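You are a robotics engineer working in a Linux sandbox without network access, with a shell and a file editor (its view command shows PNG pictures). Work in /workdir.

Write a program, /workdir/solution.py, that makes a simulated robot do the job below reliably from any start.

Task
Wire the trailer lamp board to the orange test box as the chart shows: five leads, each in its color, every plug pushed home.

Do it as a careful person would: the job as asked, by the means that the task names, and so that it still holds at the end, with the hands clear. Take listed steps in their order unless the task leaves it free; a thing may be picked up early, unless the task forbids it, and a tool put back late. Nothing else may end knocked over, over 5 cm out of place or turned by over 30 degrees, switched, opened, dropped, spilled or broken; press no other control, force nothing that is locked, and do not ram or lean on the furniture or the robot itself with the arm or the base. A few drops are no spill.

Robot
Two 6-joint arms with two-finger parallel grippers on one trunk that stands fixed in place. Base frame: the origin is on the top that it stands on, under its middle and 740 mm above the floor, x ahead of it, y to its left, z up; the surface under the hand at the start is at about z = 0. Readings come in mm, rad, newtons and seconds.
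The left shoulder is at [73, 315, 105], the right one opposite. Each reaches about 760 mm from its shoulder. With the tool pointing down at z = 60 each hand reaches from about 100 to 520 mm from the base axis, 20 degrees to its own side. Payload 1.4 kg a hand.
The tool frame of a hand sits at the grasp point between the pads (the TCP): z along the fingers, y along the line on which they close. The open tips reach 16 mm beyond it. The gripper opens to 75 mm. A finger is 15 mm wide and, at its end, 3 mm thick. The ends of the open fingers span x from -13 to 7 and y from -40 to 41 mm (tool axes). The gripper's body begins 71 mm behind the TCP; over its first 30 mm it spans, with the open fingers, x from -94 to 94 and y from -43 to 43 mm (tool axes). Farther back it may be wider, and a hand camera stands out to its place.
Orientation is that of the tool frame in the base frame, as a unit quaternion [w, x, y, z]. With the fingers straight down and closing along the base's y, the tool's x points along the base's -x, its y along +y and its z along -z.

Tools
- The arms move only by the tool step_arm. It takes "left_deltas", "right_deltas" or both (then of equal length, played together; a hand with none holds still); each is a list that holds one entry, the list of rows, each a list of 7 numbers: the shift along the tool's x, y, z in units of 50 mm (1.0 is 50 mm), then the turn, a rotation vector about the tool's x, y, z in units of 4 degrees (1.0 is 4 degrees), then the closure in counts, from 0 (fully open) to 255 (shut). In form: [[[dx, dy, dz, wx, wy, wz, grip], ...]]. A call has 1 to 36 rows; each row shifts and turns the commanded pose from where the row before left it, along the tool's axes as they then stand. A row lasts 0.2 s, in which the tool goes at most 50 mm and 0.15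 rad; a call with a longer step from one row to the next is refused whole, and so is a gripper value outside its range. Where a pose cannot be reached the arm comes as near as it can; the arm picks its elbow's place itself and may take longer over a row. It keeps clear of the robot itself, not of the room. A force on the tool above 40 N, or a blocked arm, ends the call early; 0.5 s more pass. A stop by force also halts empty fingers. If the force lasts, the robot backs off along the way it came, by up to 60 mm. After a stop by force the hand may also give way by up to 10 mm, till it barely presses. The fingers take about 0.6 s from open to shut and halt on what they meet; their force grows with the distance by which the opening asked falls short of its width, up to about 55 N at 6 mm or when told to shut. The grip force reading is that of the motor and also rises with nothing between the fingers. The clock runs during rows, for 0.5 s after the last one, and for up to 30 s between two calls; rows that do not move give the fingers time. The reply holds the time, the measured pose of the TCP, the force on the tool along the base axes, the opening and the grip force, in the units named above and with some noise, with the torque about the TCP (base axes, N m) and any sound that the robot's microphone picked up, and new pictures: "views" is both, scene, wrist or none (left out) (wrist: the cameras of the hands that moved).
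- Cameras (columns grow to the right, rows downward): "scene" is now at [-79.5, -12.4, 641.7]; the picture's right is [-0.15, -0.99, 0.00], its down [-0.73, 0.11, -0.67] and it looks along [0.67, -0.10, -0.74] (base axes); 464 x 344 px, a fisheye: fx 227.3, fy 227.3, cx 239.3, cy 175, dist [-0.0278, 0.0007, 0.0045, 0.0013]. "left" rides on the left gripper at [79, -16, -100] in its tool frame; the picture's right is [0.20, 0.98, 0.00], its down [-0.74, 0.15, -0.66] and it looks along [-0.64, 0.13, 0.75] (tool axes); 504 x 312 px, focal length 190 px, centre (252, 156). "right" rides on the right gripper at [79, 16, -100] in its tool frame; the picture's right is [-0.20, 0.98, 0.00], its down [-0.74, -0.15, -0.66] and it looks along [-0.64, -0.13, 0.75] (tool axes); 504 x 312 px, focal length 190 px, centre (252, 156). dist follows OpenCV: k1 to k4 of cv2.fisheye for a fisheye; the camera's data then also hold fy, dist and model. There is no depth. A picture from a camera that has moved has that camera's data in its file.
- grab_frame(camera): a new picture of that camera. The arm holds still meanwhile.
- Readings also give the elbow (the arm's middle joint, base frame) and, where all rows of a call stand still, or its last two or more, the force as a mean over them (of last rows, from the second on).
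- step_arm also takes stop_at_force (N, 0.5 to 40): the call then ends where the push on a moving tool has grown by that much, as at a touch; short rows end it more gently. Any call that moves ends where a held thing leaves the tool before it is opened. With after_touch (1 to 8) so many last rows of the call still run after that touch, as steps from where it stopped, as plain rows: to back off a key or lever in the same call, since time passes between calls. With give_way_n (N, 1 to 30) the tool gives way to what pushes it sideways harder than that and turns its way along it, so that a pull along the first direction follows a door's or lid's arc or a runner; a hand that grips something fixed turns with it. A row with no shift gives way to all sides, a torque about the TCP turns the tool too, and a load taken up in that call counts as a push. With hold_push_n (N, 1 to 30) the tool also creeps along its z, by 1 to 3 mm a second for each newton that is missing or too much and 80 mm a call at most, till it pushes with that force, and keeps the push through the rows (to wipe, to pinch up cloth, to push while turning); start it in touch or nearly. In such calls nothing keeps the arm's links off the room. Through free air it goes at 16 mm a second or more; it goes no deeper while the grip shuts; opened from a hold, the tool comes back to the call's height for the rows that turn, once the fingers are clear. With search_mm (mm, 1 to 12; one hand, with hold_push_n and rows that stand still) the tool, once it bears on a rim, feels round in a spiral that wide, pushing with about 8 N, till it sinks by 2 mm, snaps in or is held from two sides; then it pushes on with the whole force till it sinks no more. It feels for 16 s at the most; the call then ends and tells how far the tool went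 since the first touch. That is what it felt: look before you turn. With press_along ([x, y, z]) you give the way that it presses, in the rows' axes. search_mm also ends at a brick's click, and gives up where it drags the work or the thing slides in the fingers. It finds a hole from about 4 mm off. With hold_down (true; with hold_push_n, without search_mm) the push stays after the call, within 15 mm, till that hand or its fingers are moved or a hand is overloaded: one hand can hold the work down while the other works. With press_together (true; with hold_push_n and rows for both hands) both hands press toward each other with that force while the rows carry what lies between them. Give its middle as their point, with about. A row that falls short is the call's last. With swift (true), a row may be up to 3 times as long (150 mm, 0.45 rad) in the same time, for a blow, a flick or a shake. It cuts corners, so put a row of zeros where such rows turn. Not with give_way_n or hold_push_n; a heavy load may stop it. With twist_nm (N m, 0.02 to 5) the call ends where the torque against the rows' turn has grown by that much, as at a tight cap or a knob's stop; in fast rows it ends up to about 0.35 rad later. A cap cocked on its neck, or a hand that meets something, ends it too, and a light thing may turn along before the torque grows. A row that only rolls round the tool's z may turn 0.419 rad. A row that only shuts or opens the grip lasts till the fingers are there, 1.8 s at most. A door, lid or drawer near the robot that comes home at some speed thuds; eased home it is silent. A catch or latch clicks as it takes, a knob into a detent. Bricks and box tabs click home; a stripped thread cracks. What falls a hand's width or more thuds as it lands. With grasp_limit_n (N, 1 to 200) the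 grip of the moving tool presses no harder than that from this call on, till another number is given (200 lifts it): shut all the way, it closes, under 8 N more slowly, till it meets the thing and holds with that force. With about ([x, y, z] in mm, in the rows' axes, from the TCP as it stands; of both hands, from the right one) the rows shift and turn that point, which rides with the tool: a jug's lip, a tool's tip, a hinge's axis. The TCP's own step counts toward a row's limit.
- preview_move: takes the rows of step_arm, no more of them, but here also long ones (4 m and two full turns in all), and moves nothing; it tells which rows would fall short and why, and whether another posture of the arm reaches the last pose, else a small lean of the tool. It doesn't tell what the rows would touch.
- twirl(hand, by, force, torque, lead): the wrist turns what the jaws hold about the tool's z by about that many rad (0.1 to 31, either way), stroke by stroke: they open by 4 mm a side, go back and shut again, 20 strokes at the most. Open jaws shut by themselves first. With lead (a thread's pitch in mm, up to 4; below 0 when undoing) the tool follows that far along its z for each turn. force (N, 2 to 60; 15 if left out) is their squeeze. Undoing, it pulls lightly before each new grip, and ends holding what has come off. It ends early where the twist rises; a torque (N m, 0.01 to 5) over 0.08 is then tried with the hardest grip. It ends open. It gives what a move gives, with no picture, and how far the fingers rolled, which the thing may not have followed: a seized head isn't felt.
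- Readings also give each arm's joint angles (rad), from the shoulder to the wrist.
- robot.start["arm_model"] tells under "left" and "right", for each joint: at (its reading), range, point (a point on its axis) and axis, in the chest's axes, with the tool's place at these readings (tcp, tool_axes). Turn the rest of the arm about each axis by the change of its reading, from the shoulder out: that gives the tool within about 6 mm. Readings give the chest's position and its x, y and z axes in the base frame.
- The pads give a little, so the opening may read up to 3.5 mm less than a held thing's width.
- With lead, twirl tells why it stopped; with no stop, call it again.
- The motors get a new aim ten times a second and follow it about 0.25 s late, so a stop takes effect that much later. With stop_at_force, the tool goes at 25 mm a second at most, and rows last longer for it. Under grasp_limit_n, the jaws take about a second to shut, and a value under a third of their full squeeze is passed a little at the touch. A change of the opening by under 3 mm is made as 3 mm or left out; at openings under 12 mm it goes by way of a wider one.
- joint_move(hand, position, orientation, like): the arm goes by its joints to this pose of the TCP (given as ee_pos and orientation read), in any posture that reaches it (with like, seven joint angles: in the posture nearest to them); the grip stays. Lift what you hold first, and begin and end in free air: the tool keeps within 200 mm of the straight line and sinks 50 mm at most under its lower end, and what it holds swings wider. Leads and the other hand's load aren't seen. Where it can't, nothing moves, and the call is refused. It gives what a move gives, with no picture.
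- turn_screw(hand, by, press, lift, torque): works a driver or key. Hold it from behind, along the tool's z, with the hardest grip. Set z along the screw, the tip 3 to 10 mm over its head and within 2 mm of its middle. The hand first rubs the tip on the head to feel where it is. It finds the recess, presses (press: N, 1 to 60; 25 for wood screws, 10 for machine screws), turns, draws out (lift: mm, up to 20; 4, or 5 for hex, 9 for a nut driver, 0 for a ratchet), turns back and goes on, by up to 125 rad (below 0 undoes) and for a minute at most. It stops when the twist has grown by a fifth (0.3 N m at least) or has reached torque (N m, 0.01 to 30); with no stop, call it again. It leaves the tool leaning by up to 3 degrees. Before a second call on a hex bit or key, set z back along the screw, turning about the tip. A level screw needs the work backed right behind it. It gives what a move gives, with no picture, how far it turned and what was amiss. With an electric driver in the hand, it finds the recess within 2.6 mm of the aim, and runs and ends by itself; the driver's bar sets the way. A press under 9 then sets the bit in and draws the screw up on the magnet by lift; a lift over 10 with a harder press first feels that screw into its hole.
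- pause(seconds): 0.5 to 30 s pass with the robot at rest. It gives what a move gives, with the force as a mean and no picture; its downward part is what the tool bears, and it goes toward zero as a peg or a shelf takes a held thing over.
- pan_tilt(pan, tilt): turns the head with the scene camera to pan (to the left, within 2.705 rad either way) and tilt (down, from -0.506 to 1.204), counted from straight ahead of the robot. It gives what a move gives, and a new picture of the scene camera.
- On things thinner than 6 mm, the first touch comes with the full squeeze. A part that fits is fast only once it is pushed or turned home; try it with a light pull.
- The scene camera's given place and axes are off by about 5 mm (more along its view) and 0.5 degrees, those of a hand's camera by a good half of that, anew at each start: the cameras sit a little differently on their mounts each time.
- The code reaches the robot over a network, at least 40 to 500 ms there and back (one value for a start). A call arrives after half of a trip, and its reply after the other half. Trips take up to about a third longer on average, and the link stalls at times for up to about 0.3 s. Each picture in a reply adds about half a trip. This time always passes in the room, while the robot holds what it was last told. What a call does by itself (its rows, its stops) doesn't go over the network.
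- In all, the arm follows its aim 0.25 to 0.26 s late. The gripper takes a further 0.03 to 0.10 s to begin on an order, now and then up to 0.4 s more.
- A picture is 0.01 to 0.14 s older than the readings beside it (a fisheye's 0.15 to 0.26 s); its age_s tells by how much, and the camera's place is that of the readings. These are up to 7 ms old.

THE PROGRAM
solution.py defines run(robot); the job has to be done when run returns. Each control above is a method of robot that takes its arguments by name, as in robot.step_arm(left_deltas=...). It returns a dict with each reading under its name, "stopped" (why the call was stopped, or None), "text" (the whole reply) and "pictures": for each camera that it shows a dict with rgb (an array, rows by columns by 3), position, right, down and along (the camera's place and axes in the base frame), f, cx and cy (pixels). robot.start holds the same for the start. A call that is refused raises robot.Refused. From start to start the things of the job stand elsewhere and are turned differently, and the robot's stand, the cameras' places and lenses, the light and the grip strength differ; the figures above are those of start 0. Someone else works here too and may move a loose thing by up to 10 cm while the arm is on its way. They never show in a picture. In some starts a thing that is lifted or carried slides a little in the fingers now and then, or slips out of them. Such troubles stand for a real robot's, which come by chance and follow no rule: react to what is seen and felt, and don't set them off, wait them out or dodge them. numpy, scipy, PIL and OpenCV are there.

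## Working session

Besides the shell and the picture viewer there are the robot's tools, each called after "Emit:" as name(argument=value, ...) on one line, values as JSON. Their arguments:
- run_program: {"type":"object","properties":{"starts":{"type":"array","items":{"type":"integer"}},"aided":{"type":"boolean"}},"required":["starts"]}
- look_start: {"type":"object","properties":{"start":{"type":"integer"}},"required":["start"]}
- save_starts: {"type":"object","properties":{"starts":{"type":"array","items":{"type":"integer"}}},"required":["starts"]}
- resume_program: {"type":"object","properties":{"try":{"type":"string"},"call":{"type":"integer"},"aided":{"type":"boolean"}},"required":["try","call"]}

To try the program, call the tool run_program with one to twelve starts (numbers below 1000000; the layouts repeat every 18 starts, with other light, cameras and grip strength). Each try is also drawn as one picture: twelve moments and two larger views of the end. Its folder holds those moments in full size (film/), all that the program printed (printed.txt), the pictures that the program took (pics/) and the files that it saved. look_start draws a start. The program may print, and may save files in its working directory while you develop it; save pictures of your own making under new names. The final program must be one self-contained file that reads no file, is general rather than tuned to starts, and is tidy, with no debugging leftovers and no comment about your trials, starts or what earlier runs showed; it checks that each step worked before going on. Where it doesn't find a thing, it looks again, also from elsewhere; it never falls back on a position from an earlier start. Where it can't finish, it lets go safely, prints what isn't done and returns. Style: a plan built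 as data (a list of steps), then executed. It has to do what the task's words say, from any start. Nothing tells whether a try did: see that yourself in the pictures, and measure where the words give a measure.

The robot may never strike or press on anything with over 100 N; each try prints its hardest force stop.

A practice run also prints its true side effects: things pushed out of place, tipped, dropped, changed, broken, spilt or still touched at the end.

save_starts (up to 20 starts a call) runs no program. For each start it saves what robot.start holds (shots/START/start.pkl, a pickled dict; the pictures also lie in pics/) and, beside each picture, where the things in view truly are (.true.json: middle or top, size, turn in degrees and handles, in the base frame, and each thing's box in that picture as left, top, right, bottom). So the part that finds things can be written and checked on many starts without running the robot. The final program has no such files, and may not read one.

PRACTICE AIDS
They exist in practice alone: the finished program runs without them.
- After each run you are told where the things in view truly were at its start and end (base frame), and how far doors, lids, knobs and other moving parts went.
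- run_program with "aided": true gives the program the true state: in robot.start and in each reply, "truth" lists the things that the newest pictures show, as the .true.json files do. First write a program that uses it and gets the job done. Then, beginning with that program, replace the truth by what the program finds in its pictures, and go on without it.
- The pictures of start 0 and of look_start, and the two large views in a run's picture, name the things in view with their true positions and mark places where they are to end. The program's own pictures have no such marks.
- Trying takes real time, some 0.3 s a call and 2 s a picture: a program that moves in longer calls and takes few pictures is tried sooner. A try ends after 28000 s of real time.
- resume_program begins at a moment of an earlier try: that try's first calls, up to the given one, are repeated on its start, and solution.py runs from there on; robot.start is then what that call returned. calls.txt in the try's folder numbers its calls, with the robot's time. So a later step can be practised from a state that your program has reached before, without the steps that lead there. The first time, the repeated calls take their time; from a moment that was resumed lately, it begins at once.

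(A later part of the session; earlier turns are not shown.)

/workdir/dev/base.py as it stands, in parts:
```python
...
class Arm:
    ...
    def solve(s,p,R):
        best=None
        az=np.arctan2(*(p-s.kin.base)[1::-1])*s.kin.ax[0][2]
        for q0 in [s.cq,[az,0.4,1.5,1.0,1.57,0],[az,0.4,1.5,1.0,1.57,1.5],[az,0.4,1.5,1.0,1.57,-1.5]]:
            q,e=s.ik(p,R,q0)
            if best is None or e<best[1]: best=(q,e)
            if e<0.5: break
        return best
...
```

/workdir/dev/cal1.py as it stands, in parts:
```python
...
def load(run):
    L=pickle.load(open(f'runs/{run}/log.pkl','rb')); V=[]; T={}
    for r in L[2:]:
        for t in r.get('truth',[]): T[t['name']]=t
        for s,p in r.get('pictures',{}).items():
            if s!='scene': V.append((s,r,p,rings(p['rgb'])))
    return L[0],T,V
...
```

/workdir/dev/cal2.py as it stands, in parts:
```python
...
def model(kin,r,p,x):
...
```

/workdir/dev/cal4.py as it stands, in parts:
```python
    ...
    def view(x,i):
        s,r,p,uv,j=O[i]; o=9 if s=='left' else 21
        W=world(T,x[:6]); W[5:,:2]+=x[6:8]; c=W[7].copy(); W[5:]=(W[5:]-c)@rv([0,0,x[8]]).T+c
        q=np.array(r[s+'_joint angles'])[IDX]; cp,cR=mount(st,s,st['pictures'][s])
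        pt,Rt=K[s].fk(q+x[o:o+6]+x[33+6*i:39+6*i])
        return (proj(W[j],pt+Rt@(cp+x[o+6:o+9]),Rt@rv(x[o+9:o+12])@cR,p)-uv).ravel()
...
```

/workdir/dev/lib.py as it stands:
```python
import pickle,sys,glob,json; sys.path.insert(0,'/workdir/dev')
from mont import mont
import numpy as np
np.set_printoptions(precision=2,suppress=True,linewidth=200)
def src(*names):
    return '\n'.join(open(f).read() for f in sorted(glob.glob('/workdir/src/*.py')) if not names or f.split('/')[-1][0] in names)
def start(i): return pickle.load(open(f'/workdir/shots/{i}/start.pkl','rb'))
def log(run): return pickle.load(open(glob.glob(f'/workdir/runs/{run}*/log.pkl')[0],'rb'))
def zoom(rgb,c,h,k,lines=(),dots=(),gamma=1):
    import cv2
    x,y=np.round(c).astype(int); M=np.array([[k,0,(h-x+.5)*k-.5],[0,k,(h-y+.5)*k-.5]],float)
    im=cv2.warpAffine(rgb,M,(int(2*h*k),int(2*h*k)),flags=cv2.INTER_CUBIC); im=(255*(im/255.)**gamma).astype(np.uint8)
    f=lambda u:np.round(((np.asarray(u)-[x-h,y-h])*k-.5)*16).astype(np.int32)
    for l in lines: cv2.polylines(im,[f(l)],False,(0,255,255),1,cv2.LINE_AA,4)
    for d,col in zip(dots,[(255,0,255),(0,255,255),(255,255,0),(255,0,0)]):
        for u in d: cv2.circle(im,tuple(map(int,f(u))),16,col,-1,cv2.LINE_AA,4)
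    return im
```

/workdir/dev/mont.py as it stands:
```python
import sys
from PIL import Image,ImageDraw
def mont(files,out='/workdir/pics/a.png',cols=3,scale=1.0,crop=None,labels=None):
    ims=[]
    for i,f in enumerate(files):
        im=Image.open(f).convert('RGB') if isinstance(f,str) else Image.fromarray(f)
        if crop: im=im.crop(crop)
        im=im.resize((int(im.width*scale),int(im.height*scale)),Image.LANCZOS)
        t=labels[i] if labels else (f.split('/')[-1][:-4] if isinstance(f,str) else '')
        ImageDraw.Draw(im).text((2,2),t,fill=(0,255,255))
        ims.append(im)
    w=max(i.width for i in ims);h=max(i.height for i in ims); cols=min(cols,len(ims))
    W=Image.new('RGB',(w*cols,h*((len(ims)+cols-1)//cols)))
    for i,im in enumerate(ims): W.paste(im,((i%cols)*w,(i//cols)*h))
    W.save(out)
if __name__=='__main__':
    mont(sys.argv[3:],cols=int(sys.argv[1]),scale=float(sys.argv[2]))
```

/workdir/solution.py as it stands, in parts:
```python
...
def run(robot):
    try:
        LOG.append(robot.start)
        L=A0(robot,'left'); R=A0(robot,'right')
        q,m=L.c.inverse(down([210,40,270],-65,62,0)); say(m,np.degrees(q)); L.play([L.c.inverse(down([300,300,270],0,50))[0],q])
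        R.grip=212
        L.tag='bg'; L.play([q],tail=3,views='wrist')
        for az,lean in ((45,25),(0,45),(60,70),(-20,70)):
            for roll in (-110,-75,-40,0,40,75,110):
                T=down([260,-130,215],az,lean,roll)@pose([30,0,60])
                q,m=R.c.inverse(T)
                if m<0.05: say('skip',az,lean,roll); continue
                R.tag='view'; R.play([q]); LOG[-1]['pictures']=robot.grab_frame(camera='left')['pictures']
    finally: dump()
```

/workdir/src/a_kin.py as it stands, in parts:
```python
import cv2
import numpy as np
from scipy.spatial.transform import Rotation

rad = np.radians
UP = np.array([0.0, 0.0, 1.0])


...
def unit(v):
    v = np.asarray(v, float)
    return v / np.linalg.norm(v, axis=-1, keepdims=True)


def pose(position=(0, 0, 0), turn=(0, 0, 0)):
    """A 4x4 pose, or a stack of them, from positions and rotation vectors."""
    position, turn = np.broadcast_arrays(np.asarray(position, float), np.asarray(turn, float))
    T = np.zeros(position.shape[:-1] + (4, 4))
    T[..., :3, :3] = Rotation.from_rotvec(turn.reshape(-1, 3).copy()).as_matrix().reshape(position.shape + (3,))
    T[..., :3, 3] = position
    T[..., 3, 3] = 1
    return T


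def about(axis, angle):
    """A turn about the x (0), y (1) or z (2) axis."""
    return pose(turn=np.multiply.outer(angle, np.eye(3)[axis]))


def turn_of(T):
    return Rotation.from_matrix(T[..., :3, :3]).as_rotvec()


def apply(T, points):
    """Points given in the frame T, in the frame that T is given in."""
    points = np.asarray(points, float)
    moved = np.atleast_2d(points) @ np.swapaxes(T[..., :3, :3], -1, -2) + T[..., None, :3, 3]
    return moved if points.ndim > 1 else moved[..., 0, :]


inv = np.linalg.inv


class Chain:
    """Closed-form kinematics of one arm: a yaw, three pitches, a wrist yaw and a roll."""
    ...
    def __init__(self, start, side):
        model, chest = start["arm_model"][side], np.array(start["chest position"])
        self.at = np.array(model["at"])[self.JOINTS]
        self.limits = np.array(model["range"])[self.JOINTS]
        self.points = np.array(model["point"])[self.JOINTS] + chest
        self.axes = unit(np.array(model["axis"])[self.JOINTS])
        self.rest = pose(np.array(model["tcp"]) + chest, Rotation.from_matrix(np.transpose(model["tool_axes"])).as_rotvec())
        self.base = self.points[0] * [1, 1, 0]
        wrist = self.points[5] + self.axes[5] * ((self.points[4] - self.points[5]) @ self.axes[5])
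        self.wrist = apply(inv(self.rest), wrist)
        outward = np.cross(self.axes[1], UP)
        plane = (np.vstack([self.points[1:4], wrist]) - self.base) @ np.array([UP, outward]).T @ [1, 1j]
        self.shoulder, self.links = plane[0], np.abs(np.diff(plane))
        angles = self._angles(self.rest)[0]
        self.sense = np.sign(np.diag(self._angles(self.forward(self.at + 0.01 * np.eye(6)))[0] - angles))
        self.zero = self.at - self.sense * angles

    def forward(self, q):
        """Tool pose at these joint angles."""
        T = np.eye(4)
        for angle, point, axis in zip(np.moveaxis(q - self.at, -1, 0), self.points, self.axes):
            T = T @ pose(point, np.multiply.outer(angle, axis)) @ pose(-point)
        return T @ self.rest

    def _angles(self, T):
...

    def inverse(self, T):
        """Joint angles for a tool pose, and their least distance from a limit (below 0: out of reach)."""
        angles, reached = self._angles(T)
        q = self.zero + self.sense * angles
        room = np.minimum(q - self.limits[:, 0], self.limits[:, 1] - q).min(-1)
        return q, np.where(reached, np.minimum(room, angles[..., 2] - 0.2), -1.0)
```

View /workdir/pics/a.png

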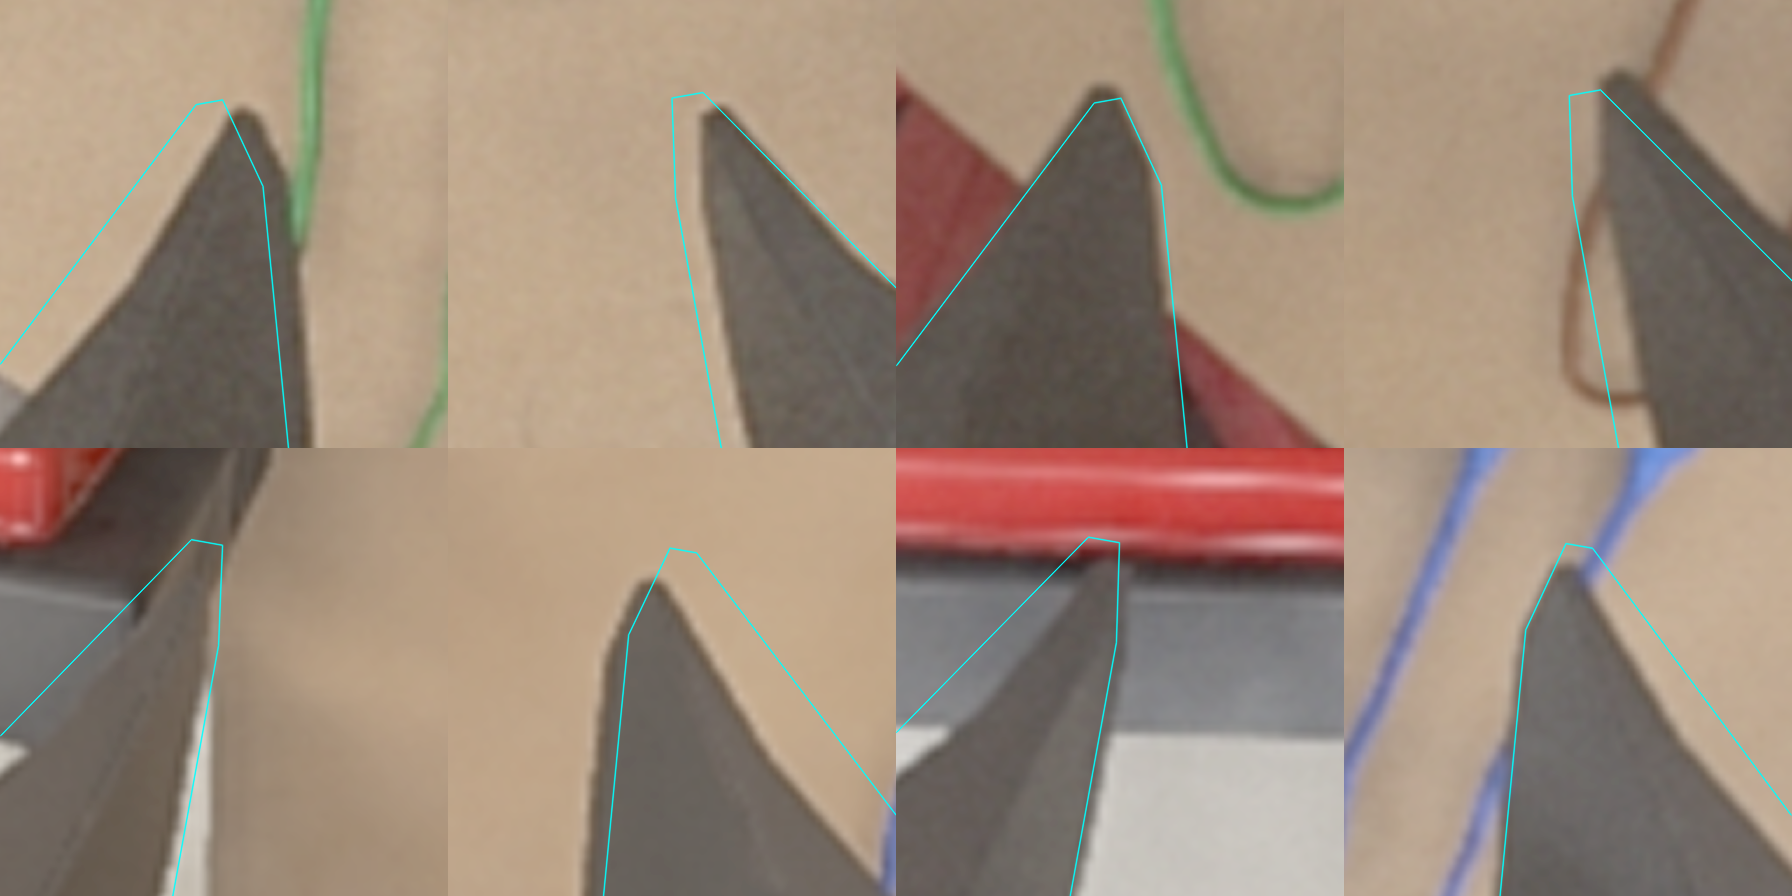

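```bash
cd /workdir && python - <<'E'
s=open('src/a_kin.py').read()
s=s.replace('''import cv2
import numpy as np
from scipy.spatial.transform import Rotation

rad = np.radians
UP = np.array([0.0, 0.0, 1.0])
''','''from itertools import permutations, product

import cv2
import numpy as np
from scipy.ndimage import map_coordinates
from scipy.optimize import least_squares, linear_sum_assignment
from scipy.spatial.transform import Rotation

rad, inv = np.radians, np.linalg.inv
UP = np.array([0.0, 0.0, 1.0])
RANDOM = np.random.default_rng(0)


class Trouble(Exception):
    """A step did not work out."""
''').replace('''inv = np.linalg.inv


class Chain''','''def size(v):
    return np.linalg.norm(v, axis=-1)


def box_distance(points, low, high):
    beyond = np.maximum(np.asarray(low) - points, points - np.asarray(high))
    return size(np.maximum(beyond, 0)) + np.minimum(beyond.max(-1), 0)


def maximise(score, guess, spread, rounds=10, count=300):
    """Cross-entropy search; score takes a stack of candidates."""
    best, mean, shape = np.array(guess, float), np.array(guess, float), np.diag(np.square(spread))
    for _ in range(rounds):
        tries = np.vstack([best, RANDOM.multivariate_normal(mean, shape, count)])
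        scores = score(tries)
        elite = tries[np.argsort(-scores)[:count // 10]]
        best, shape, mean = elite[0], 0.15 * shape + np.cov(elite.T), elite.mean(0)
    return best, scores.max()


class Chain''').replace('''    def forward(self, q):
        """Tool pose at these joint angles."""
        T = np.eye(4)
        for angle, point, axis in zip(np.moveaxis(q - self.at, -1, 0), self.points, self.axes):
            T = T @ pose(point, np.multiply.outer(angle, axis)) @ pose(-point)
        return T @ self.rest
''','''    def shifts(self, q):
        """How each link has moved from its place in the arm model."""
        T, links = np.eye(4), []
        for angle, point, axis in zip(np.moveaxis(q - self.at, -1, 0), self.points, self.axes):
            T = T @ pose(point, np.multiply.outer(angle, axis)) @ pose(-point)
            links.append(T)
        return links

    def forward(self, q):
        return self.shifts(q)[-1] @ self.rest
''').replace('''    def inverse(self, T):
        """Joint angles for a tool pose, and their least distance from a limit (below 0: out of reach)."""
        angles, reached = self._angles(T)
        q = self.zero + self.sense * angles
''','''    def inverse(self, T, offsets):
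        """Joint readings for a tool pose, and their least distance from a limit (below 0: out of reach)."""
        angles, reached = self._angles(T)
        q = self.zero + self.sense * angles - offsets
''').replace("    return v / np.linalg.norm(v, axis=-1, keepdims=True)","    return v / size(v)[..., None]")
s=s.replace('''def turn_of(T):''','''def frame(position, x, y, z):
    return pose(position, Rotation.from_matrix(np.stack([x, y, z], -1)).as_rotvec())


def turn_of(T):''').replace("""pose(np.array(model["tcp"]) + chest, Rotation.from_matrix(np.transpose(model["tool_axes"])).as_rotvec())""","""frame(model["tcp"] + chest, *model["tool_axes"])""")
open('src/a_kin.py','w').write(s)
E
cat > src/b_pic.py <<'E'

# ---------------------------------------------------------------- pictures

class Picture:
    """A hand camera's picture, with the joint readings and the camera's pose."""

    def __init__(self, data, camera, q=None):
        self.rgb, self.camera, self.q = data["rgb"], camera, q
        self.f, self.centre = data["f"], np.array([data["cx"], data["cy"]])

    def project(self, points, camera=None):
        local = apply(inv(self.camera if camera is None else camera), points)
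        return local[..., :2] / np.maximum(local[..., 2:], 1) * self.f + self.centre

    def on_level(self, pixels, height):
        """Where the lines of sight through these pixels meet a level plane."""
        rays = np.insert((pixels - self.centre) / self.f, 2, 1, -1) @ self.camera[:3, :3].T
        eye = self.camera[:3, 3]
        return eye + rays * (height - eye[2]) / np.minimum(rays[..., 2:], -1e-3)

    def holds(self, pixels, margin=2):
        return np.all((pixels > margin) & (pixels < 2 * self.centre - margin), -1)


def sample(image, pixels):
    return map_coordinates(image, [pixels[..., 1] - 0.5, pixels[..., 0] - 0.5], order=1, mode="nearest")


def find_rings(rgb):
    """Centres of the white rings round empty sockets."""
    grey = cv2.resize(rgb.min(2).astype(np.float32), None, fx=3, fy=3, interpolation=cv2.INTER_CUBIC)
    high, low = cv2.dilate(grey, np.ones((41, 41))), cv2.erode(grey, np.ones((41, 41)))
    bright = ((grey > (high + low) / 2) & (high - low > 50)).astype(np.uint8)
    outlines, nesting = cv2.findContours(bright, cv2.RETR_CCOMP, cv2.CHAIN_APPROX_NONE)
    rings = []
    for outline, (_, _, hole, parent) in zip(outlines, nesting[0] if outlines else []):
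        if parent >= 0 or hole < 0 or not 40 < len(outline) < 400:
            continue
        centre, (short, long), _ = cv2.fitEllipse(outline)
        area = cv2.contourArea(outline)
        if (abs(area / (np.pi * short * long / 4) - 1) < 0.03 and 0.02 < cv2.contourArea(outlines[hole]) / area < 0.25
                and size(outlines[hole][:, 0].mean(0) - centre) < 0.12 * long):
            rings.append((np.array(centre) + 0.5) / 3)
    return np.reshape(rings, (-1, 2))


FINGER_OUTLINE = np.array([[8.0, 6.0, -5.0], [6.8, 2.7, 15.5], [6.8, 0.3, 15.8], [-5.0, 0.0, 16.0], [-18.0, 0.0, 0.0]])


def place_by_fingers(pictures, mount, opening):
    """The camera's pose on the hand, from the dark outline that the open fingers have in all pictures."""
    grey = np.percentile([p.rgb.max(2) for p in pictures], 75, axis=0)
    steps = np.linspace(0, 4, 41)
    outline = np.stack([np.interp(steps, range(5), column) for column in FINGER_OUTLINE.T], -1) + [0, opening / 2, 0]

    def contrast(shifts):
        total = -size(shifts) ** 2 / 50
        for side in (1, -1):
            pixels = pictures[0].project(outline * [1, side, 1], pose(shifts) @ mount)
            outward = side * unit(np.gradient(pixels, axis=1))[..., ::-1] * [-1, 1]
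            total = total + np.mean([sample(grey, pixels + reach * outward) - sample(grey, pixels - reach * outward)
                                     for reach in (0.6, 1.5)], (0, 2))
        return total

    shift, score = maximise(contrast, np.zeros(3), [4, 4, 4], rounds=12, count=500)
    if score < 40:
        raise Trouble("the fingers don't stand out in the pictures")
    return pose(shift) @ mount
E
cat > src/d_hand.py <<'E'


# ---------------------------------------------------------------- hands

HAND_BALLS = np.array([[1, 0, 8, 10], [-6, 0, -10, 20], [-16, 0, -36, 29], [-8, 24, -76, 24], [-8, -24, -76, 24],
                       [-78, 24, -76, 24], [-78, -24, -76, 24], [-44, 0, -70, 42], [-80, 0, -104, 20],
                       [-44, 0, -125, 33], [-44, 0, -166, 36], [25, 0, -123, 12], [55, 0, -119, 16], [90, 0, -110, 30]])
JOINT_SETS = np.array(list(product((0, 1), repeat=6)))


class Hand:
    """One arm with its gripper and camera. Poses are true ones: the readings corrected by the joints' offsets."""

    def __init__(self, robot, side):
        self.robot, self.side, self.chain = robot, side, Chain(robot.start, side)
        self.offsets, self.grip = np.zeros(6), 0
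        self.heading, self.bias = np.zeros(6), np.zeros(6)
        self.note(robot.start)
        self.aim = self.q
        data = robot.start["pictures"][side]
        self.mount = inv(self.pose) @ frame(data["position"], data["right"], data["down"], data["along"])

    def note(self, reply):
        self.reply = reply
        self.q = np.array(reply[f"{self.side}_joint angles"])[Chain.JOINTS]
        self.opening = reply[f"{self.side}_opening"]
        return reply

    @property
    def pose(self):
        return self.chain.forward(self.q + self.offsets)

    def joints(self, T):
        return self.chain.inverse(T, self.offsets)

    def balls(self, q):
        """Centres and radii of balls that cover the hand and then the arm."""
        links, points = self.chain.shifts(q + self.offsets), self.chain.points
        share = np.linspace(0, 1, 5)[:, None]
        parts = [apply(links[5] @ self.chain.rest, HAND_BALLS[:, :3]), apply(links[3], points[4:5]),
                 apply(links[2], points[3] + share * (points[2] - points[3])),
                 apply(links[1], points[2] + share[1:] * (points[1] - points[2]))]
        return np.concatenate(parts, -2), np.r_[HAND_BALLS[:, 3], 38, [42] * 9]

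    def friction(self, q):
        """How far each joint trails its aim."""
        reach = size((apply(self.chain.forward(q), self.chain.wrist) - self.chain.base)[:2])
        return rad([0.3, max(0.35, reach / 320 - 0.15), 0.85, 0.85, 0.8, 0.65])

    def send(self, rows, **options):
        """Plays rows of shift (mm) and turn (rad); gives the reason if they were cut short."""
        rows = [[*(row[:3] / 50), *(row[3:] / rad(4)), self.grip] for row in np.asarray(rows, float)]
        for first in range(0, len(rows), 36):
            part = np.array(rows[first:first + 36]).tolist()
            reply = self.note(self.robot.step_arm(**{f"{self.side}_deltas": [part]}, **options))
            if reply["stopped"] or "out of reach" in reply["text"]:
                self.relax()
                return reply["stopped"] or "out of reach"
        return None

    def relax(self):
        """Sets the arm's aim to where it is."""
        self.aim, self.heading = self.q, np.zeros(6)
        self.note(self.robot.joint_move(hand=self.side, position=self.reply[f"{self.side}_ee_pos"],
                                        orientation=self.reply[f"{self.side}_orientation"],
                                        like=self.reply[f"{self.side}_joint angles"]))

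    def follow(self, path, pace=25, free=True):
        """Goes through joint angles, leading each joint by its friction."""
        aims, last = [self.aim], self.q
        for q in path:
            moving = np.abs(q - last) > rad(0.03)
            self.heading = np.where(moving, np.sign(q - last), self.heading)
            aim = np.clip(q + self.bias + self.heading * self.friction(q), *(self.chain.limits + [0.01, -0.01]).T)
            ends = self.chain.forward(np.linspace(aims[-1], aim, 9))
            change = inv(ends[:-1]) @ ends[1:]
            count = 8 * max(size(change[:, :3, 3]).max(), 300 * size(turn_of(change)).max()) / pace
            aims += list(np.linspace(aims[-1], aim, int(count) + 2)[1:])
            last = q
        poses = self.chain.forward(np.array(aims))
        change = inv(poses[:-1]) @ poses[1:]
        self.aim = aims[-1]
        stopped = self.send(np.c_[change[:, :3, 3], turn_of(change)])
        if stopped:
            raise Trouble(f"the {self.side} arm was stopped: {stopped}")
        if free:
            self.bias = np.clip(self.bias + 0.6 * moving * (last - self.q), -rad(0.8), rad(0.8))

    def line(self, T, pace=12, free=True):
        """Goes straight to a pose."""
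        start = self.pose
        shift, turn = T[:3, 3] - start[:3, 3], turn_of(inv(start) @ T)
        share = np.linspace(0, 1, int(max(size(shift) / 12, size(turn) / 0.1)) + 2)[1:, None]
        path, room = self.joints(pose(share * shift) @ start @ pose(turn=share * turn))
        if room.min() < 0:
            raise Trouble(f"the {self.side} hand can't reach its goal")
        self.follow(path, pace, free)

    def settle(self, T, point=(0, 0, 12), within=0.8):
        """Brings a point of the hand to its place at the pose T, by those joints that do it most exactly."""
        def miss(q):
            now = self.chain.forward(q + self.offsets)
            return np.concatenate([apply(T, point) - apply(now, point), 50 * turn_of(T @ inv(now))], -1)

        for _ in range(8):
            error = miss(self.q)
            if size(error) < within:
                break
            levers = (error - miss(self.q + 1e-3 * np.eye(6))).T / 1e-3
            used = levers * JOINT_SETS[:, None, :]
            across = np.swapaxes(used, 1, 2)
            steps = np.linalg.solve(across @ used + 200 * np.eye(6), across @ error[:, None])[..., 0]
            left = size(steps @ levers.T - error) ** 2 + (used ** 2).sum((1, 2)) * rad(0.12) ** 2
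            if left.argmin() == 0:
                break
            self.follow([self.q + steps[left.argmin()]], pace=12)
        return size(miss(self.q)[:3])

    def open_to(self, width):
        self.grip = round(255 * (1 - width / 75))
        self.send(np.zeros((2, 6)))

    def look(self):
        self.send(np.zeros((1, 6)), views="wrist")
        pictures = self.reply.get("pictures") or self.robot.grab_frame(camera=self.side)["pictures"]
        return Picture(pictures[self.side], self.pose @ self.mount, self.q)
E
cat > src/e_bench.py <<'E'


# ---------------------------------------------------------------- the bench

class Panel:
    """A row of five sockets. Its frame lies under the middle one, x away from the labels, y along the row."""

    def __init__(self, name, height, places, solids):
        self.name, self.height, self.solids = name, height, solids
        self.row = np.array([[0, y, height] for y in places], float)
        self.place = None

    def frame(self, place=None):
        x, y, turn = self.place if place is None else place
        return pose([x, y, 0], [0, 0, turn])

    def sockets(self, place=None):
        return apply(self.frame(place), self.row)

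    def find_row(self, picture, rings):
        """The five rings that are spaced like this panel's sockets, from left to right."""
        points, length = picture.on_level(rings, self.height), self.row[0, 1] - self.row[-1, 1]
        for first, last in permutations(points, 2):
            if abs(size(first - last) / length - 1) < 0.15 and first[1] > last[1]:
                gaps = size((first + last)[None, None] / 2 + (self.row[:, 1:2] * (first - last) / length)[:, None] - points)
                if gaps.min(1).max() < 0.04 * length:
                    return rings[gaps.argmin(1)]
        return None


class Bench:
    """What is known of the two hands and the things between them."""

    def __init__(self, robot):
        self.robot = robot
        self.left, self.right = self.hands = Hand(robot, "left"), Hand(robot, "right")
        self.box = Panel("test box", 47.5, (100, 50, 0, -50, -100), [([-52, -130, 0], [29, 130, 48])])
        self.board = Panel("lamp board", 35.5, (150, 70, 0, -70, -150),
                           [([-39, -210, 0], [77, 210, 36]), ([35, -210, 0], [77, 210, 92]), ([135, -250, 0], [290, 250, 275])])
        self.panels = self.box, self.board
        self.plugged = {}

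    def other(self, hand):
        return self.right if hand is self.left else self.left

    def free_space(self, points):
        """Distance of points from the table, the head's post, the panels, the chart and the plugs set so far."""
        gaps = [points[..., 2], size(points[..., :2] - [-80, 0]) - 55]
        for panel in self.panels:
            if panel.place is not None:
                local = apply(inv(panel.frame()), points)
                gaps += [box_distance(local, low, high) for low, high in panel.solids]
                gaps += [box_distance(local - panel.row[index], [-7, -7, 0], [7, 7, 45])
                         for owner, index in self.plugged if owner is panel]
        return np.min(gaps, 0)

    def clearance(self, hand, q, first=0):
        """Distance of the arm from the things on the bench, leaving out its first balls."""
        centres, radii = hand.balls(q)
        return (self.free_space(centres) - radii)[..., first:].min(-1)

    def apart(self, hand, q, other_q=None, first=0):
        """Distance between the arms, leaving out the first balls of each against those of the other."""
        other = self.other(hand)
        (centres, radii), (others, _) = hand.balls(q), other.balls(other.q if other_q is None else other_q)
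        gaps = size(centres[..., :, None, :] - others[..., None, :, :]) - radii[:, None] - radii
        gaps[..., :first, :first] = np.inf
        return gaps.min((-1, -2))

    def travel(self, hand, goal, margin=30, pace=30):
        """Goes to joint angles, straight or by the shortest detour that keeps clear."""
        def shortfall(routes):
            share = np.linspace(0, 1, 12)[:, None]
            q = (routes[:, :-1, None] * (1 - share) + routes[:, 1:, None] * share).reshape(len(routes), -1, 6)
            tips = hand.chain.forward(q)[..., :3, 3]
            gone = np.cumsum(size(np.diff(tips, axis=1, prepend=tips[:, :1])), 1)
            lack = 0
            for room in (self.clearance(hand, q), self.apart(hand, q)):
                need = np.minimum(room[:, :1] + 0.3 * gone, room[:, -1:] + 0.3 * (gone[:, -1:] - gone))
                lack = lack + np.maximum(np.minimum(need, margin) - room - 2, 0).max(1)
            return 100 * lack + gone[:, -1] + 60 * size(np.diff(q, axis=1)).sum(1), lack

        def routes(vias):
            vias = np.clip(vias.reshape(-1, 2, 6), *(hand.chain.limits + [0.08, -0.08]).T)
            return np.concatenate([np.tile(hand.q, (len(vias), 1, 1)), vias, np.tile(goal, (len(vias), 1, 1))], 1)

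        vias = np.linspace(hand.q, goal, 4)[1:3].ravel()
        if shortfall(routes(vias))[1][0] > 0:
            vias, _ = maximise(lambda tries: -shortfall(routes(tries))[0], vias, [0.25] * 12, rounds=7, count=150)
        if shortfall(routes(vias))[1][0] > margin / 2:
            raise Trouble(f"the {hand.side} arm finds no free way")
        hand.follow(routes(vias)[0, 1:], pace)

    def park(self, hand):
        side = np.sign(hand.chain.base[1])
        self.travel(hand, hand.joints(leaning(hand.chain.base + [90, side * 170, 200], side * rad(65), rad(30)))[0])


def leaning(position, heading, lean, roll=0.0):
    """Fingers down, but leaning toward a heading; with no roll the camera is on the low side."""
    return pose(position) @ about(2, heading) @ about(1, np.pi - lean) @ about(2, roll)


def in_clear_view(hand, T, points):
    """Whether the camera of a hand at the pose T has these points in its picture and beyond its own fingers."""
    x, y, z = np.moveaxis(apply(inv(T @ hand.mount), points), -1, 0)
    return (np.abs(x) < 1.15 * z) & (y > -0.68 * z) & (y < 0.45 * np.abs(x) - 0.32 * z) & (y < 0.5 * z)


# ---------------------------------------------------------------- finding the panels and the arms' errors

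def head_view(bench, pan=0.0, tilt=1.0):
    """The head camera's picture, and the point on a level plane that each pixel shows."""
    bench.robot.pan_tilt(pan=pan, tilt=tilt)
    bench.robot.pause(seconds=0.5)
    data = bench.robot.grab_frame(camera="scene")["pictures"]["scene"]
    camera = frame(data["position"], data["right"], data["down"], data["along"])
    lens = np.array([[data["f"], 0, data["cx"]], [0, data.get("fy", data["f"]), data["cy"]], [0, 0, 1]])

    def project(points):
        local = apply(inv(camera), points.reshape(-1, 3))
        pixels = cv2.fisheye.distortPoints((local[:, :2] / np.maximum(local[:, 2:], 1))[None], lens, np.array(data["dist"]))
        return pixels.reshape(points.shape[:-1] + (2,))

    return data["rgb"], project


def level_grid(height, low, high, step):
    x, y = np.meshgrid(np.arange(low[0], high[0], step), np.arange(low[1], high[1], step), indexing="ij")
    return np.stack([x, y, np.full(x.shape, height)], -1).astype(float)


def resample(rgb, pixels):
    return cv2.remap(rgb, (pixels - 0.5).astype(np.float32), None, cv2.INTER_LINEAR)


def spot_box(bench):
    """Rough place of the orange box, from the head camera."""
    for pan in (0.2, -0.3, 0.7):
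        rgb, project = head_view(bench, pan)
        grid = level_grid(bench.box.height, (40, -400), (560, 650), 2)
        hue, saturation, value = cv2.split(cv2.cvtColor(resample(rgb, project(grid)), cv2.COLOR_RGB2HSV))
        orange = ((hue > 6) & (hue < 22) & (saturation > 170) & (value > 90)).astype(np.uint8)
        outlines, _ = cv2.findContours(cv2.morphologyEx(orange, cv2.MORPH_CLOSE, np.ones((5, 5))), cv2.RETR_EXTERNAL, cv2.CHAIN_APPROX_NONE)
        for outline in outlines:
            corners = cv2.boxPoints(cv2.minAreaRect(outline))[:, ::-1] * 2 + grid[0, 0, :2]
            short, long = sorted(np.diff(corners[:3], axis=0), key=size)
            if 230 < size(long) < 300 and 65 < size(short) < 130:
                turn = np.arctan(-long[0] / long[1])
                return np.r_[corners.mean(0) + (size(short) / 2 - 29) * np.array([np.cos(turn), np.sin(turn)]), turn]
    raise Trouble("the orange test box is not in sight")


def survey_poses(bench, hand, count):
    """Well spread joint angles from which a hand's camera sees both rows of sockets."""
    sockets = np.vstack([panel.sockets() for panel in bench.panels])
    position = sockets.mean(0) * [1, 1, 0] + RANDOM.uniform([-230, -330, 130], [0, 330, 240], (30000, 3))
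    outward = np.arctan2(*(position - hand.chain.base).T[1::-1])
    heading, lean, roll = RANDOM.uniform([-0.9, 0.1, -1.9], [0.9, 1.1, 1.9], (30000, 3)).T
    T = leaning(position, outward + heading, lean, roll)
    q, room = hand.joints(T)
    sight = (T @ hand.mount)[:, None, :3, 3] - sockets
    seen = (in_clear_view(hand, T, sockets) & (sight[..., 2] > 0.45 * size(sight))).reshape(-1, 2, 5).all(2).sum(1)
    good = np.flatnonzero((room > 0.15) & (seen > 0))
    good = good[(bench.clearance(hand, q[good]) > 55) & (bench.apart(hand, q[good]) > 60)]
    chosen = [good[np.argmax(seen[good] - size(sight[good]).max(1) / 1000)]]
    while len(chosen) < count:
        novelty = size((q[good, None] - q[chosen]) * [2, 2, 2, 1, 1, 0.6]).min(1)
        chosen.append(good[np.argmax(novelty * seen[good])])
    route = [chosen.pop(0)]
    while chosen:
        route.append(chosen.pop(np.argmin(size(q[chosen] - q[route[-1]]))))
    return q[route]


def adjust(bench, views):
    """Fits the joints' offsets and the panels' places to the rings seen; each view has a little play of its own."""
    def misses(x):
        offsets, tilts, places, plays = x[:12].reshape(2, 6), x[12:18].reshape(2, 3), x[18:24].reshape(2, 3), x[24:].reshape(-1, 6)
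        sockets = {panel: panel.sockets(place) for panel, place in zip(bench.panels, places)}
        result = [offsets.ravel() / 0.06, tilts.ravel() / 0.004, (x[18:24] - guess[18:24]) / 100, plays.ravel() / 0.003]
        for hand, offset, tilt in zip(bench.hands, offsets, tilts):
            own = [n for n, view in enumerate(views) if view[0] is hand]
            q = np.reshape([views[n][1].q for n in own], (-1, 6))
            cameras = hand.chain.forward(q + offset + plays[own]) @ tilted(hand.mount, tilt) if own else []
            for n, camera in zip(own, cameras):
                _, picture, rows = views[n]
                result += [(picture.project(sockets[panel], camera) - rings).ravel() / 0.15 for panel, rings in rows.items()]
        return np.concatenate(result)

    def tilted(mount, tilt):
        return pose([7, 0, 16], tilt) @ pose([-7, 0, -16]) @ mount

    guess = np.r_[bench.left.offsets, bench.right.offsets, np.zeros(6), bench.box.place, bench.board.place, np.zeros(6 * len(views))]
    fit = least_squares(misses, guess, x_scale="jac", max_nfev=8)
    fit = least_squares(misses, fit.x, x_scale="jac", loss="soft_l1", f_scale=2, max_nfev=6)
    bench.left.offsets, bench.right.offsets = fit.x[:12].reshape(2, 6)
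    bench.box.place, bench.board.place = fit.x[18:24].reshape(2, 3)
    for hand, tilt in zip(bench.hands, fit.x[12:18].reshape(2, 3)):
        hand.mount = tilted(hand.mount, tilt)
    return fit


def calibrate(bench):
    for hand in bench.hands:
        hand.line(pose([0, 0, 70]) @ leaning(hand.pose[:3, 3], np.arctan2(*(hand.pose[:3, 3] - hand.chain.base)[1::-1]), rad(28)), pace=30)
        bench.park(hand)
    bench.box.place = spot_box(bench)
    bench.board.place = bench.box.place + np.r_[115 * bench.box.frame()[:2, 0], 0]
    views = []
    for hand in bench.hands:
        pictures = []
        for q in survey_poses(bench, hand, 10):
            bench.travel(hand, q, margin=50, pace=40)
            pictures.append(hand.look())
            rings = find_rings(pictures[-1].rgb)
            rows = {panel: panel.find_row(pictures[-1], rings) for panel in bench.panels}
            rows = {panel: row for panel, row in rows.items() if row is not None}
            if rows:
                views.append((hand, pictures[-1], rows))
            say(hand.side, len(rings), [p.name for p in rows])  #dev
        before = hand.mount  #dev
        hand.mount = place_by_fingers(pictures, hand.mount, hand.opening)
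        say('mount shift', (hand.mount - before)[:3, 3])  #dev
        bench.park(hand)
    fit = adjust(bench, views)
    say('cost', fit.cost, len(fit.fun), 'box', bench.box.place * [1, 1, 57.3], 'board', bench.board.place * [1, 1, 57.3])  #dev
    for k, hand in enumerate(bench.hands):  #dev
        say(hand.side, np.degrees(hand.offsets).round(2).tolist(), 'tilt', np.degrees(fit.x[12 + 3 * k:15 + 3 * k]).round(2).tolist(), 'play', np.degrees(fit.x[24:].reshape(-1, 6)[[v[0] is hand for v in views]].std(0)).round(2).tolist())  #dev
    STORE['views'] = [(h.side, p, {k.name: r for k, r in rows.items()}) for h, p, rows in views]  #dev
E
cat > dev/hdr.py <<'E'

import pickle, os, time, traceback
np.set_printoptions(precision=1, suppress=True, linewidth=220)
OUT = open('out.txt', 'w') if 'runs' in os.getcwd() else None
def say(*a): print(f'[{len(LOG)}]', *a, file=OUT, flush=True)
LOG = []; STORE = {}
class Spy:
    def __init__(s, robot): s.r = robot; s.start = robot.start; s.Refused = robot.Refused; STORE['start'] = robot.start; s.truth = {}
    def __getattr__(s, name):
        def call(**k):
            r = getattr(s.r, name)(**k)
            LOG.append(dict(r, call=name, args={a: b for a, b in k.items() if 'deltas' not in a}))
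            extra = [l for l in r['text'].split('\n') if l and not l.startswith(('left_', 'right_', 'chest', 'head pan', 'time_s')) and 'joints allow' not in l]
            if name in ('step_arm', 'joint_move') and extra: say('   robot:', name, ' | '.join(extra)[:400])
            return r
        return call
def dump(bench=None):
    for k in list(STORE):
        if k == 'views': STORE[k] = [(s, p.__dict__, r) for s, p, r in STORE[k]]
    pickle.dump(dict(STORE, log=LOG), open('log.pkl', 'wb'))
def save(bench, name):
    pickle.dump(dict(n=len(LOG), hands=[{k: getattr(h, k) for k in ('offsets', 'mount', 'aim', 'heading', 'bias', 'grip')} for h in bench.hands], places=[p.place for p in bench.panels]), open(name + '.pkl', 'wb'))
    say('saved', name)
def restore(bench, path):
    d = pickle.load(open(path, 'rb'))
    for h, s in zip(bench.hands, d['hands']): h.__dict__.update(s)
    for p, s in zip(bench.panels, d['places']): p.place = s
E
cat > dev/g1.py <<'E'
def run(robot):
    try:
        bench=Bench(Spy(robot)); t=time.time()
        calibrate(bench); save(bench,'cal'); say('cpu',time.process_time())
    except Exception: say(traceback.format_exc())
    finally: dump()
E
cat > mk.sh <<'E'
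#!/bin/sh
cd /workdir; cat src/*.py dev/hdr.py "$@" > solution.py; python -m py_compile solution.py
E
chmod +x mk.sh; ./mk.sh dev/g1.py; python -c "
import pickle;print({k:v for k,v in pickle.load(open('/workdir/shots/0/start.pkl','rb'))['pictures']['scene'].items() if k!='rgb'})"
```

```text
{'position': array([-79.5, -12.4, 641.7]), 'right': array([-0.151 , -0.9885,  0.    ]), 'down': array([-0.7305,  0.1116, -0.6738]), 'along': array([ 0.666 , -0.1017, -0.7389]), 'f': 227.3, 'cx': 239.3, 'cy': 175.0, 'fy': 227.3, 'dist': array([-0.0278,  0.0007,  0.0045,  0.0013]), 'model': 'fisheye', 'age_s': 0.191}
```

Emit:
run_program(starts=[0,5], aided=true)

```text
start 0: the program ran to its end; ended at 45 s after 27 calls; force stops 0; side effects: none; picture: runs/013_start0/film.png
truly, at the start (base frame, mm): white test lead middle [333.0, 497.0, 2.0]; white bullet plug middle [206.0, 479.0, 7.0], turned 106.0 degrees; white bullet plug middle [215.0, 448.0, 7.0], turned 106.0 degrees; brown test lead middle [335.0, -290.0, 6.0]; brown bullet plug middle [213.0, -320.0, 7.0], turned 109.0 degrees; brown bullet plug middle [223.0, -350.0, 7.0], turned 109.0 degrees; yellow test lead middle [420.0, 562.0, 2.0]; yellow bullet plug middle [293.0, 551.0, 7.0], turned 101.0 degrees; yellow bullet plug middle [299.0, 521.0, 7.0], turned 109.0 degrees; green test lead middle [486.0, -372.0, 2.0]; green bullet plug middle [382.0, -298.0, 7.0], turned 62.0 degrees; green bullet plug middle [367.0, -326.0, 6.0], turned 62.0 degrees; blue test lead middle [537.0, 323.0, 2.0]; trailer lamp board middle [368.0, 38.0, 46.0], turned -89.0 degrees; wiring chart middle [545.0, 32.0, 133.0], turned -90.0 degrees; five way test box middle [220.0, 40.0, 24.0], turned -90.0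 degrees
truly, at the end (base frame, mm): brown test lead middle [335.0, -290.0, 6.0]; brown bullet plug middle [213.0, -320.0, 7.0], turned 109.0 degrees; brown bullet plug middle [223.0, -350.0, 7.0], turned 109.0 degrees; green test lead middle [486.0, -372.0, 2.0]; green bullet plug middle [382.0, -298.0, 7.0], turned 62.0 degrees; blue test lead middle [537.0, 323.0, 2.0]; blue bullet plug middle [416.0, 365.0, 7.0], turned 78.0 degrees; blue bullet plug middle [409.0, 333.0, 7.0], turned 78.0 degrees; five way test box middle [220.0, 40.0, 24.0], turned -90.0 degrees; trailer lamp board middle [368.0, 38.0, 46.0], turned -89.0 degrees

start 5: the program ran to its end; ended at 109 s after 50 calls; force stops 0; side effects: none; picture: runs/013_start5/film.png
truly, at the start (base frame, mm): white test lead middle [310.0, 738.0, 2.0]; white bullet plug middle [199.0, 802.0, 7.0], turned 67.0 degrees; white bullet plug middle [187.0, 772.0, 7.0], turned 67.0 degrees; brown test lead middle [519.0, -140.0, 2.0]; brown bullet plug middle [405.0, -81.0, 6.0], turned 70.0 degrees; brown bullet plug middle [394.0, -111.0, 7.0], turned 70.0 degrees; yellow test lead middle [382.0, 603.0, 5.0]; yellow bullet plug middle [256.0, 591.0, 7.0], turned 100.0 degrees; green test lead middle [407.0, -41.0, 2.0]; blue test lead middle [498.0, 719.0, 2.0]; blue bullet plug middle [408.0, 629.0, 7.0], turned 128.0 degrees; trailer lamp board middle [360.0, 240.0, 46.0], turned -90.0 degrees; wiring chart middle [540.0, 264.0, 133.0], turned -88.0 degrees; five way test box middle [220.0, 240.0, 24.0], turned -90.0 degrees; clevis end middle [681.0, -601.0, 203.0], turned -54.0 degrees
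truly, at the end (base frame, mm): white test lead middle [310.0, 738.0, 2.0]; brown test lead middle [519.0, -140.0, 2.0]; brown bullet plug middle [405.0, -81.0, 6.0], turned 70.0 degrees; brown bullet plug middle [394.0, -111.0, 7.0], turned 70.0 degrees; yellow test lead middle [382.0, 603.0, 5.0]; yellow bullet plug middle [256.0, 591.0, 7.0], turned 100.0 degrees; yellow bullet plug middle [262.0, 560.0, 7.0], turned 100.0 degrees; green test lead middle [407.0, -41.0, 2.0]; green bullet plug middle [289.0, -89.0, 7.0], turned 119.0 degrees; green bullet plug middle [304.0, -117.0, 7.0], turned 119.0 degrees; blue test lead middle [498.0, 719.0, 2.0]; blue bullet plug middle [388.0, 654.0, 7.0], turned 128.0 degrees; blue bullet plug middle [408.0, 629.0, 7.0], turned 128.0 degrees; five way test box middle [220.0, 240.0, 24.0], turned -90.0 degrees; trailer lamp board middle [360.0, 240.0, 46.0], turned -90.0 degrees
```

```bash
cd /workdir && cat runs/013*/out.txt | cut -c1-250
```

```text
[9] left 10 ['test box', 'lamp board']
[11] left 10 ['test box', 'lamp board']
[13] left 7 []
[15] left 9 ['lamp board']
[17] left 11 ['test box', 'lamp board']
[19] left 8 ['test box']
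[21] left 8 ['test box']
[23] left 8 []
[25] left 5 []
[26]    robot: step_arm left hand out of reach, approached as far as the arm can: row 7 (row 7: the arm would meet the robot's body; short by 5.0 mm and 0.087 rad)
[27] Traceback (most recent call last):
  File "solution.py", line 583, in run
    calibrate(bench); save(bench,'cal'); say('cpu',time.process_time())
    ~~~~~~~~~^^^^^^^
  File "solution.py", line 536, in calibrate
    bench.travel(hand, q, margin=50, pace=40)
    ~~~~~~~~~~~~^^^^^^^^^^^^^^^^^^^^^^^^^^^^^
  File "solution.py", line 414, in travel
    hand.follow(routes(vias)[0, 1:], pace)
    ~~~~~~~~~~~^^^^^^^^^^^^^^^^^^^^^^^^^^^
  File "solution.py", line 281, in follow
    raise Trouble(f"the {self.side} arm was stopped: {stopped}")
<run_path>.Trouble: the left arm was stopped: out of reach

[9] left 10 ['test box', 'lamp board']
[11] left 11 ['test box']
[13] left 11 ['test box', 'lamp board']
[15] left 8 ['lamp board']
[17] left 8 ['test box']
[19] left 9 ['test box']
[21] left 8 ['lamp board']
[23] left 8 ['test box']
[25] left 8 ['test box']
[27] left 6 ['test box']
[27] mount shift [ 3.8  0.7 -3. ]
[30] right 7 ['test box']
[32] right 8 []
[34] right 7 []
[36] right 0 []
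[38] right 0 []
[40] right 5 []
[42] right 3 []
[44] right 4 []
[46] right 5 ['lamp board']
[48] right 5 ['test box']
[48] mount shift [-1.8 -3.2  2.9]
[50] cost 2853.138068717748 252 box [237.1 218.8  -6. ] board [344.7 208.9  -7.6]
[50] left [5.3, 0.7, -1.25, -2.31, -1.09, 0.97] tilt [-0.06, 1.35, 0.37] play [0.34, 0.39, 0.14, 0.32, 0.26, 0.42]
[50] right [-15.72, -10.94, 18.11, -7.2, -13.24, -1.71] tilt [-4.49, -0.28, 0.31] play [5.55, 3.41, 0.65, 0.87, 2.66, 3.88]
[50] saved cal
[50] cpu 5.031804488
```

```bash
cd /workdir && python dev/mont.py 5 0.75 $(ls runs/013_start5/pics/*left.png | tail -10) $(ls runs/013_start5/pics/*right.png | tail -10); cat > /tmp/t.py <<'E'
exec(open('/workdir/dev/lib.py').read()); exec(src())
D=log('013_start0'); r=D['log'][25]; c=Chain(D['start'],'left')
q=np.array(r['left_joint angles'])[Chain.JOINTS]; print(np.degrees(q),r['left_ee_pos'],r['left_elbow'],c.forward(q)@c.__class__.__dict__.get('x',np.eye(4)), apply(c.forward(q),c.wrist))
E
python /tmp/t.py
```

```text
[ 27.67 -66.98 135.28  68.58  64.69  -4.98] [121.3, 191.5, 159.7] [-137.0, 404.0, 208.0] [[ -0.58   0.73   0.35 121.34]
 [  0.4    0.63  -0.67 191.36]
 [ -0.71  -0.25  -0.66 159.59]
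 [  0.     0.     0.     1.  ]] [ 89.1  284.65 300.53]
```

View /workdir/pics/a.png

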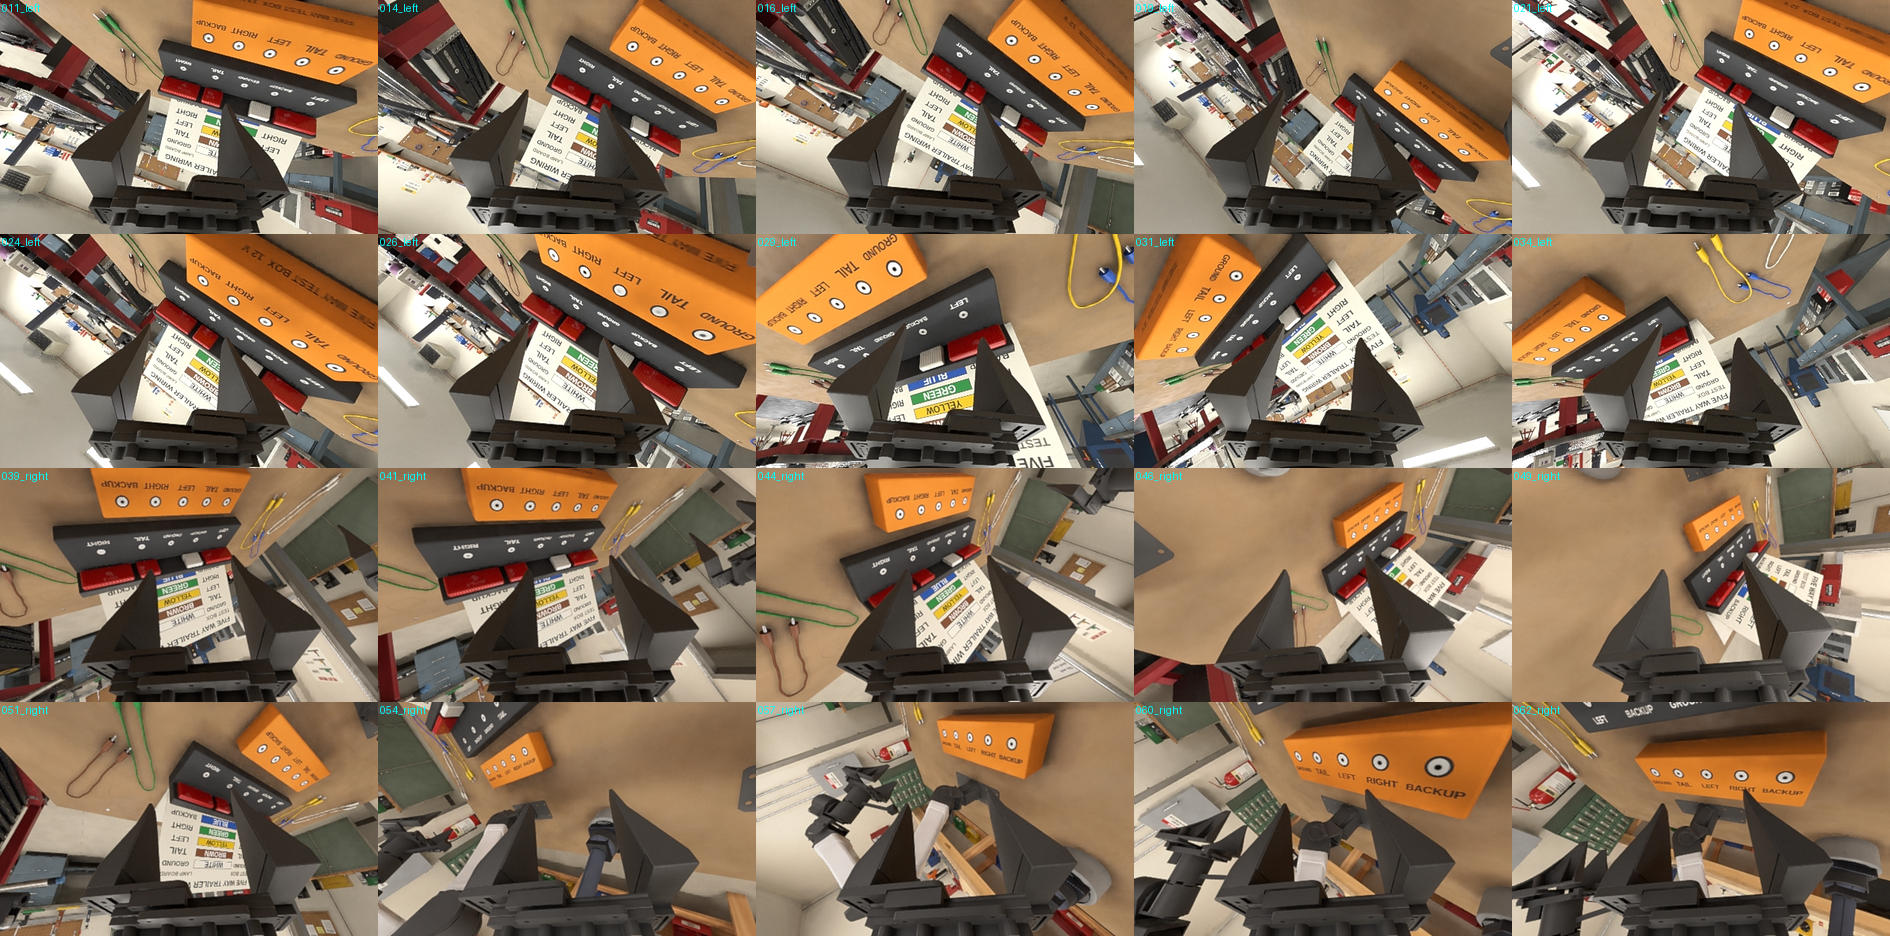

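```bash
cd /workdir && cat > /tmp/t.py <<'E'
exec(open('/workdir/dev/lib.py').read()); exec(src())
ims=[]
for f in ('013_start5/pics/026_left','013_start5/pics/029_left','006_start0/pics/030_right','013_start5/pics/044_right'):
    from PIL import Image
    rgb=np.array(Image.open(f'/workdir/runs/{f}.png').convert('RGB')); d=json.load(open(f'/workdir/runs/{f}.json')); d['rgb']=rgb
    p=Picture(d,frame(d['position'],d['right'],d['down'],d['along']))
    R=find_rings(rgb); P=p.on_level(R,42); o=np.argsort(size(P-p.camera[:3,3]))
    for i in (o[0],o[-1]):
        g=level_grid(42,P[i]-20,P[i]+20,0.1)[:400,:400]
        im=cv2.remap(rgb,(p.project(g.reshape(-1,3)).reshape(400,400,2)-.5).astype(np.float32),None,cv2.INTER_CUBIC)[::-1,::-1].copy()
        for r in (20,70): cv2.circle(im,(200,200),r,(0,255,255),1)
        ims.append(im)
mont(ims,cols=4)
E
python /tmp/t.py
```

```text
(no output)
```

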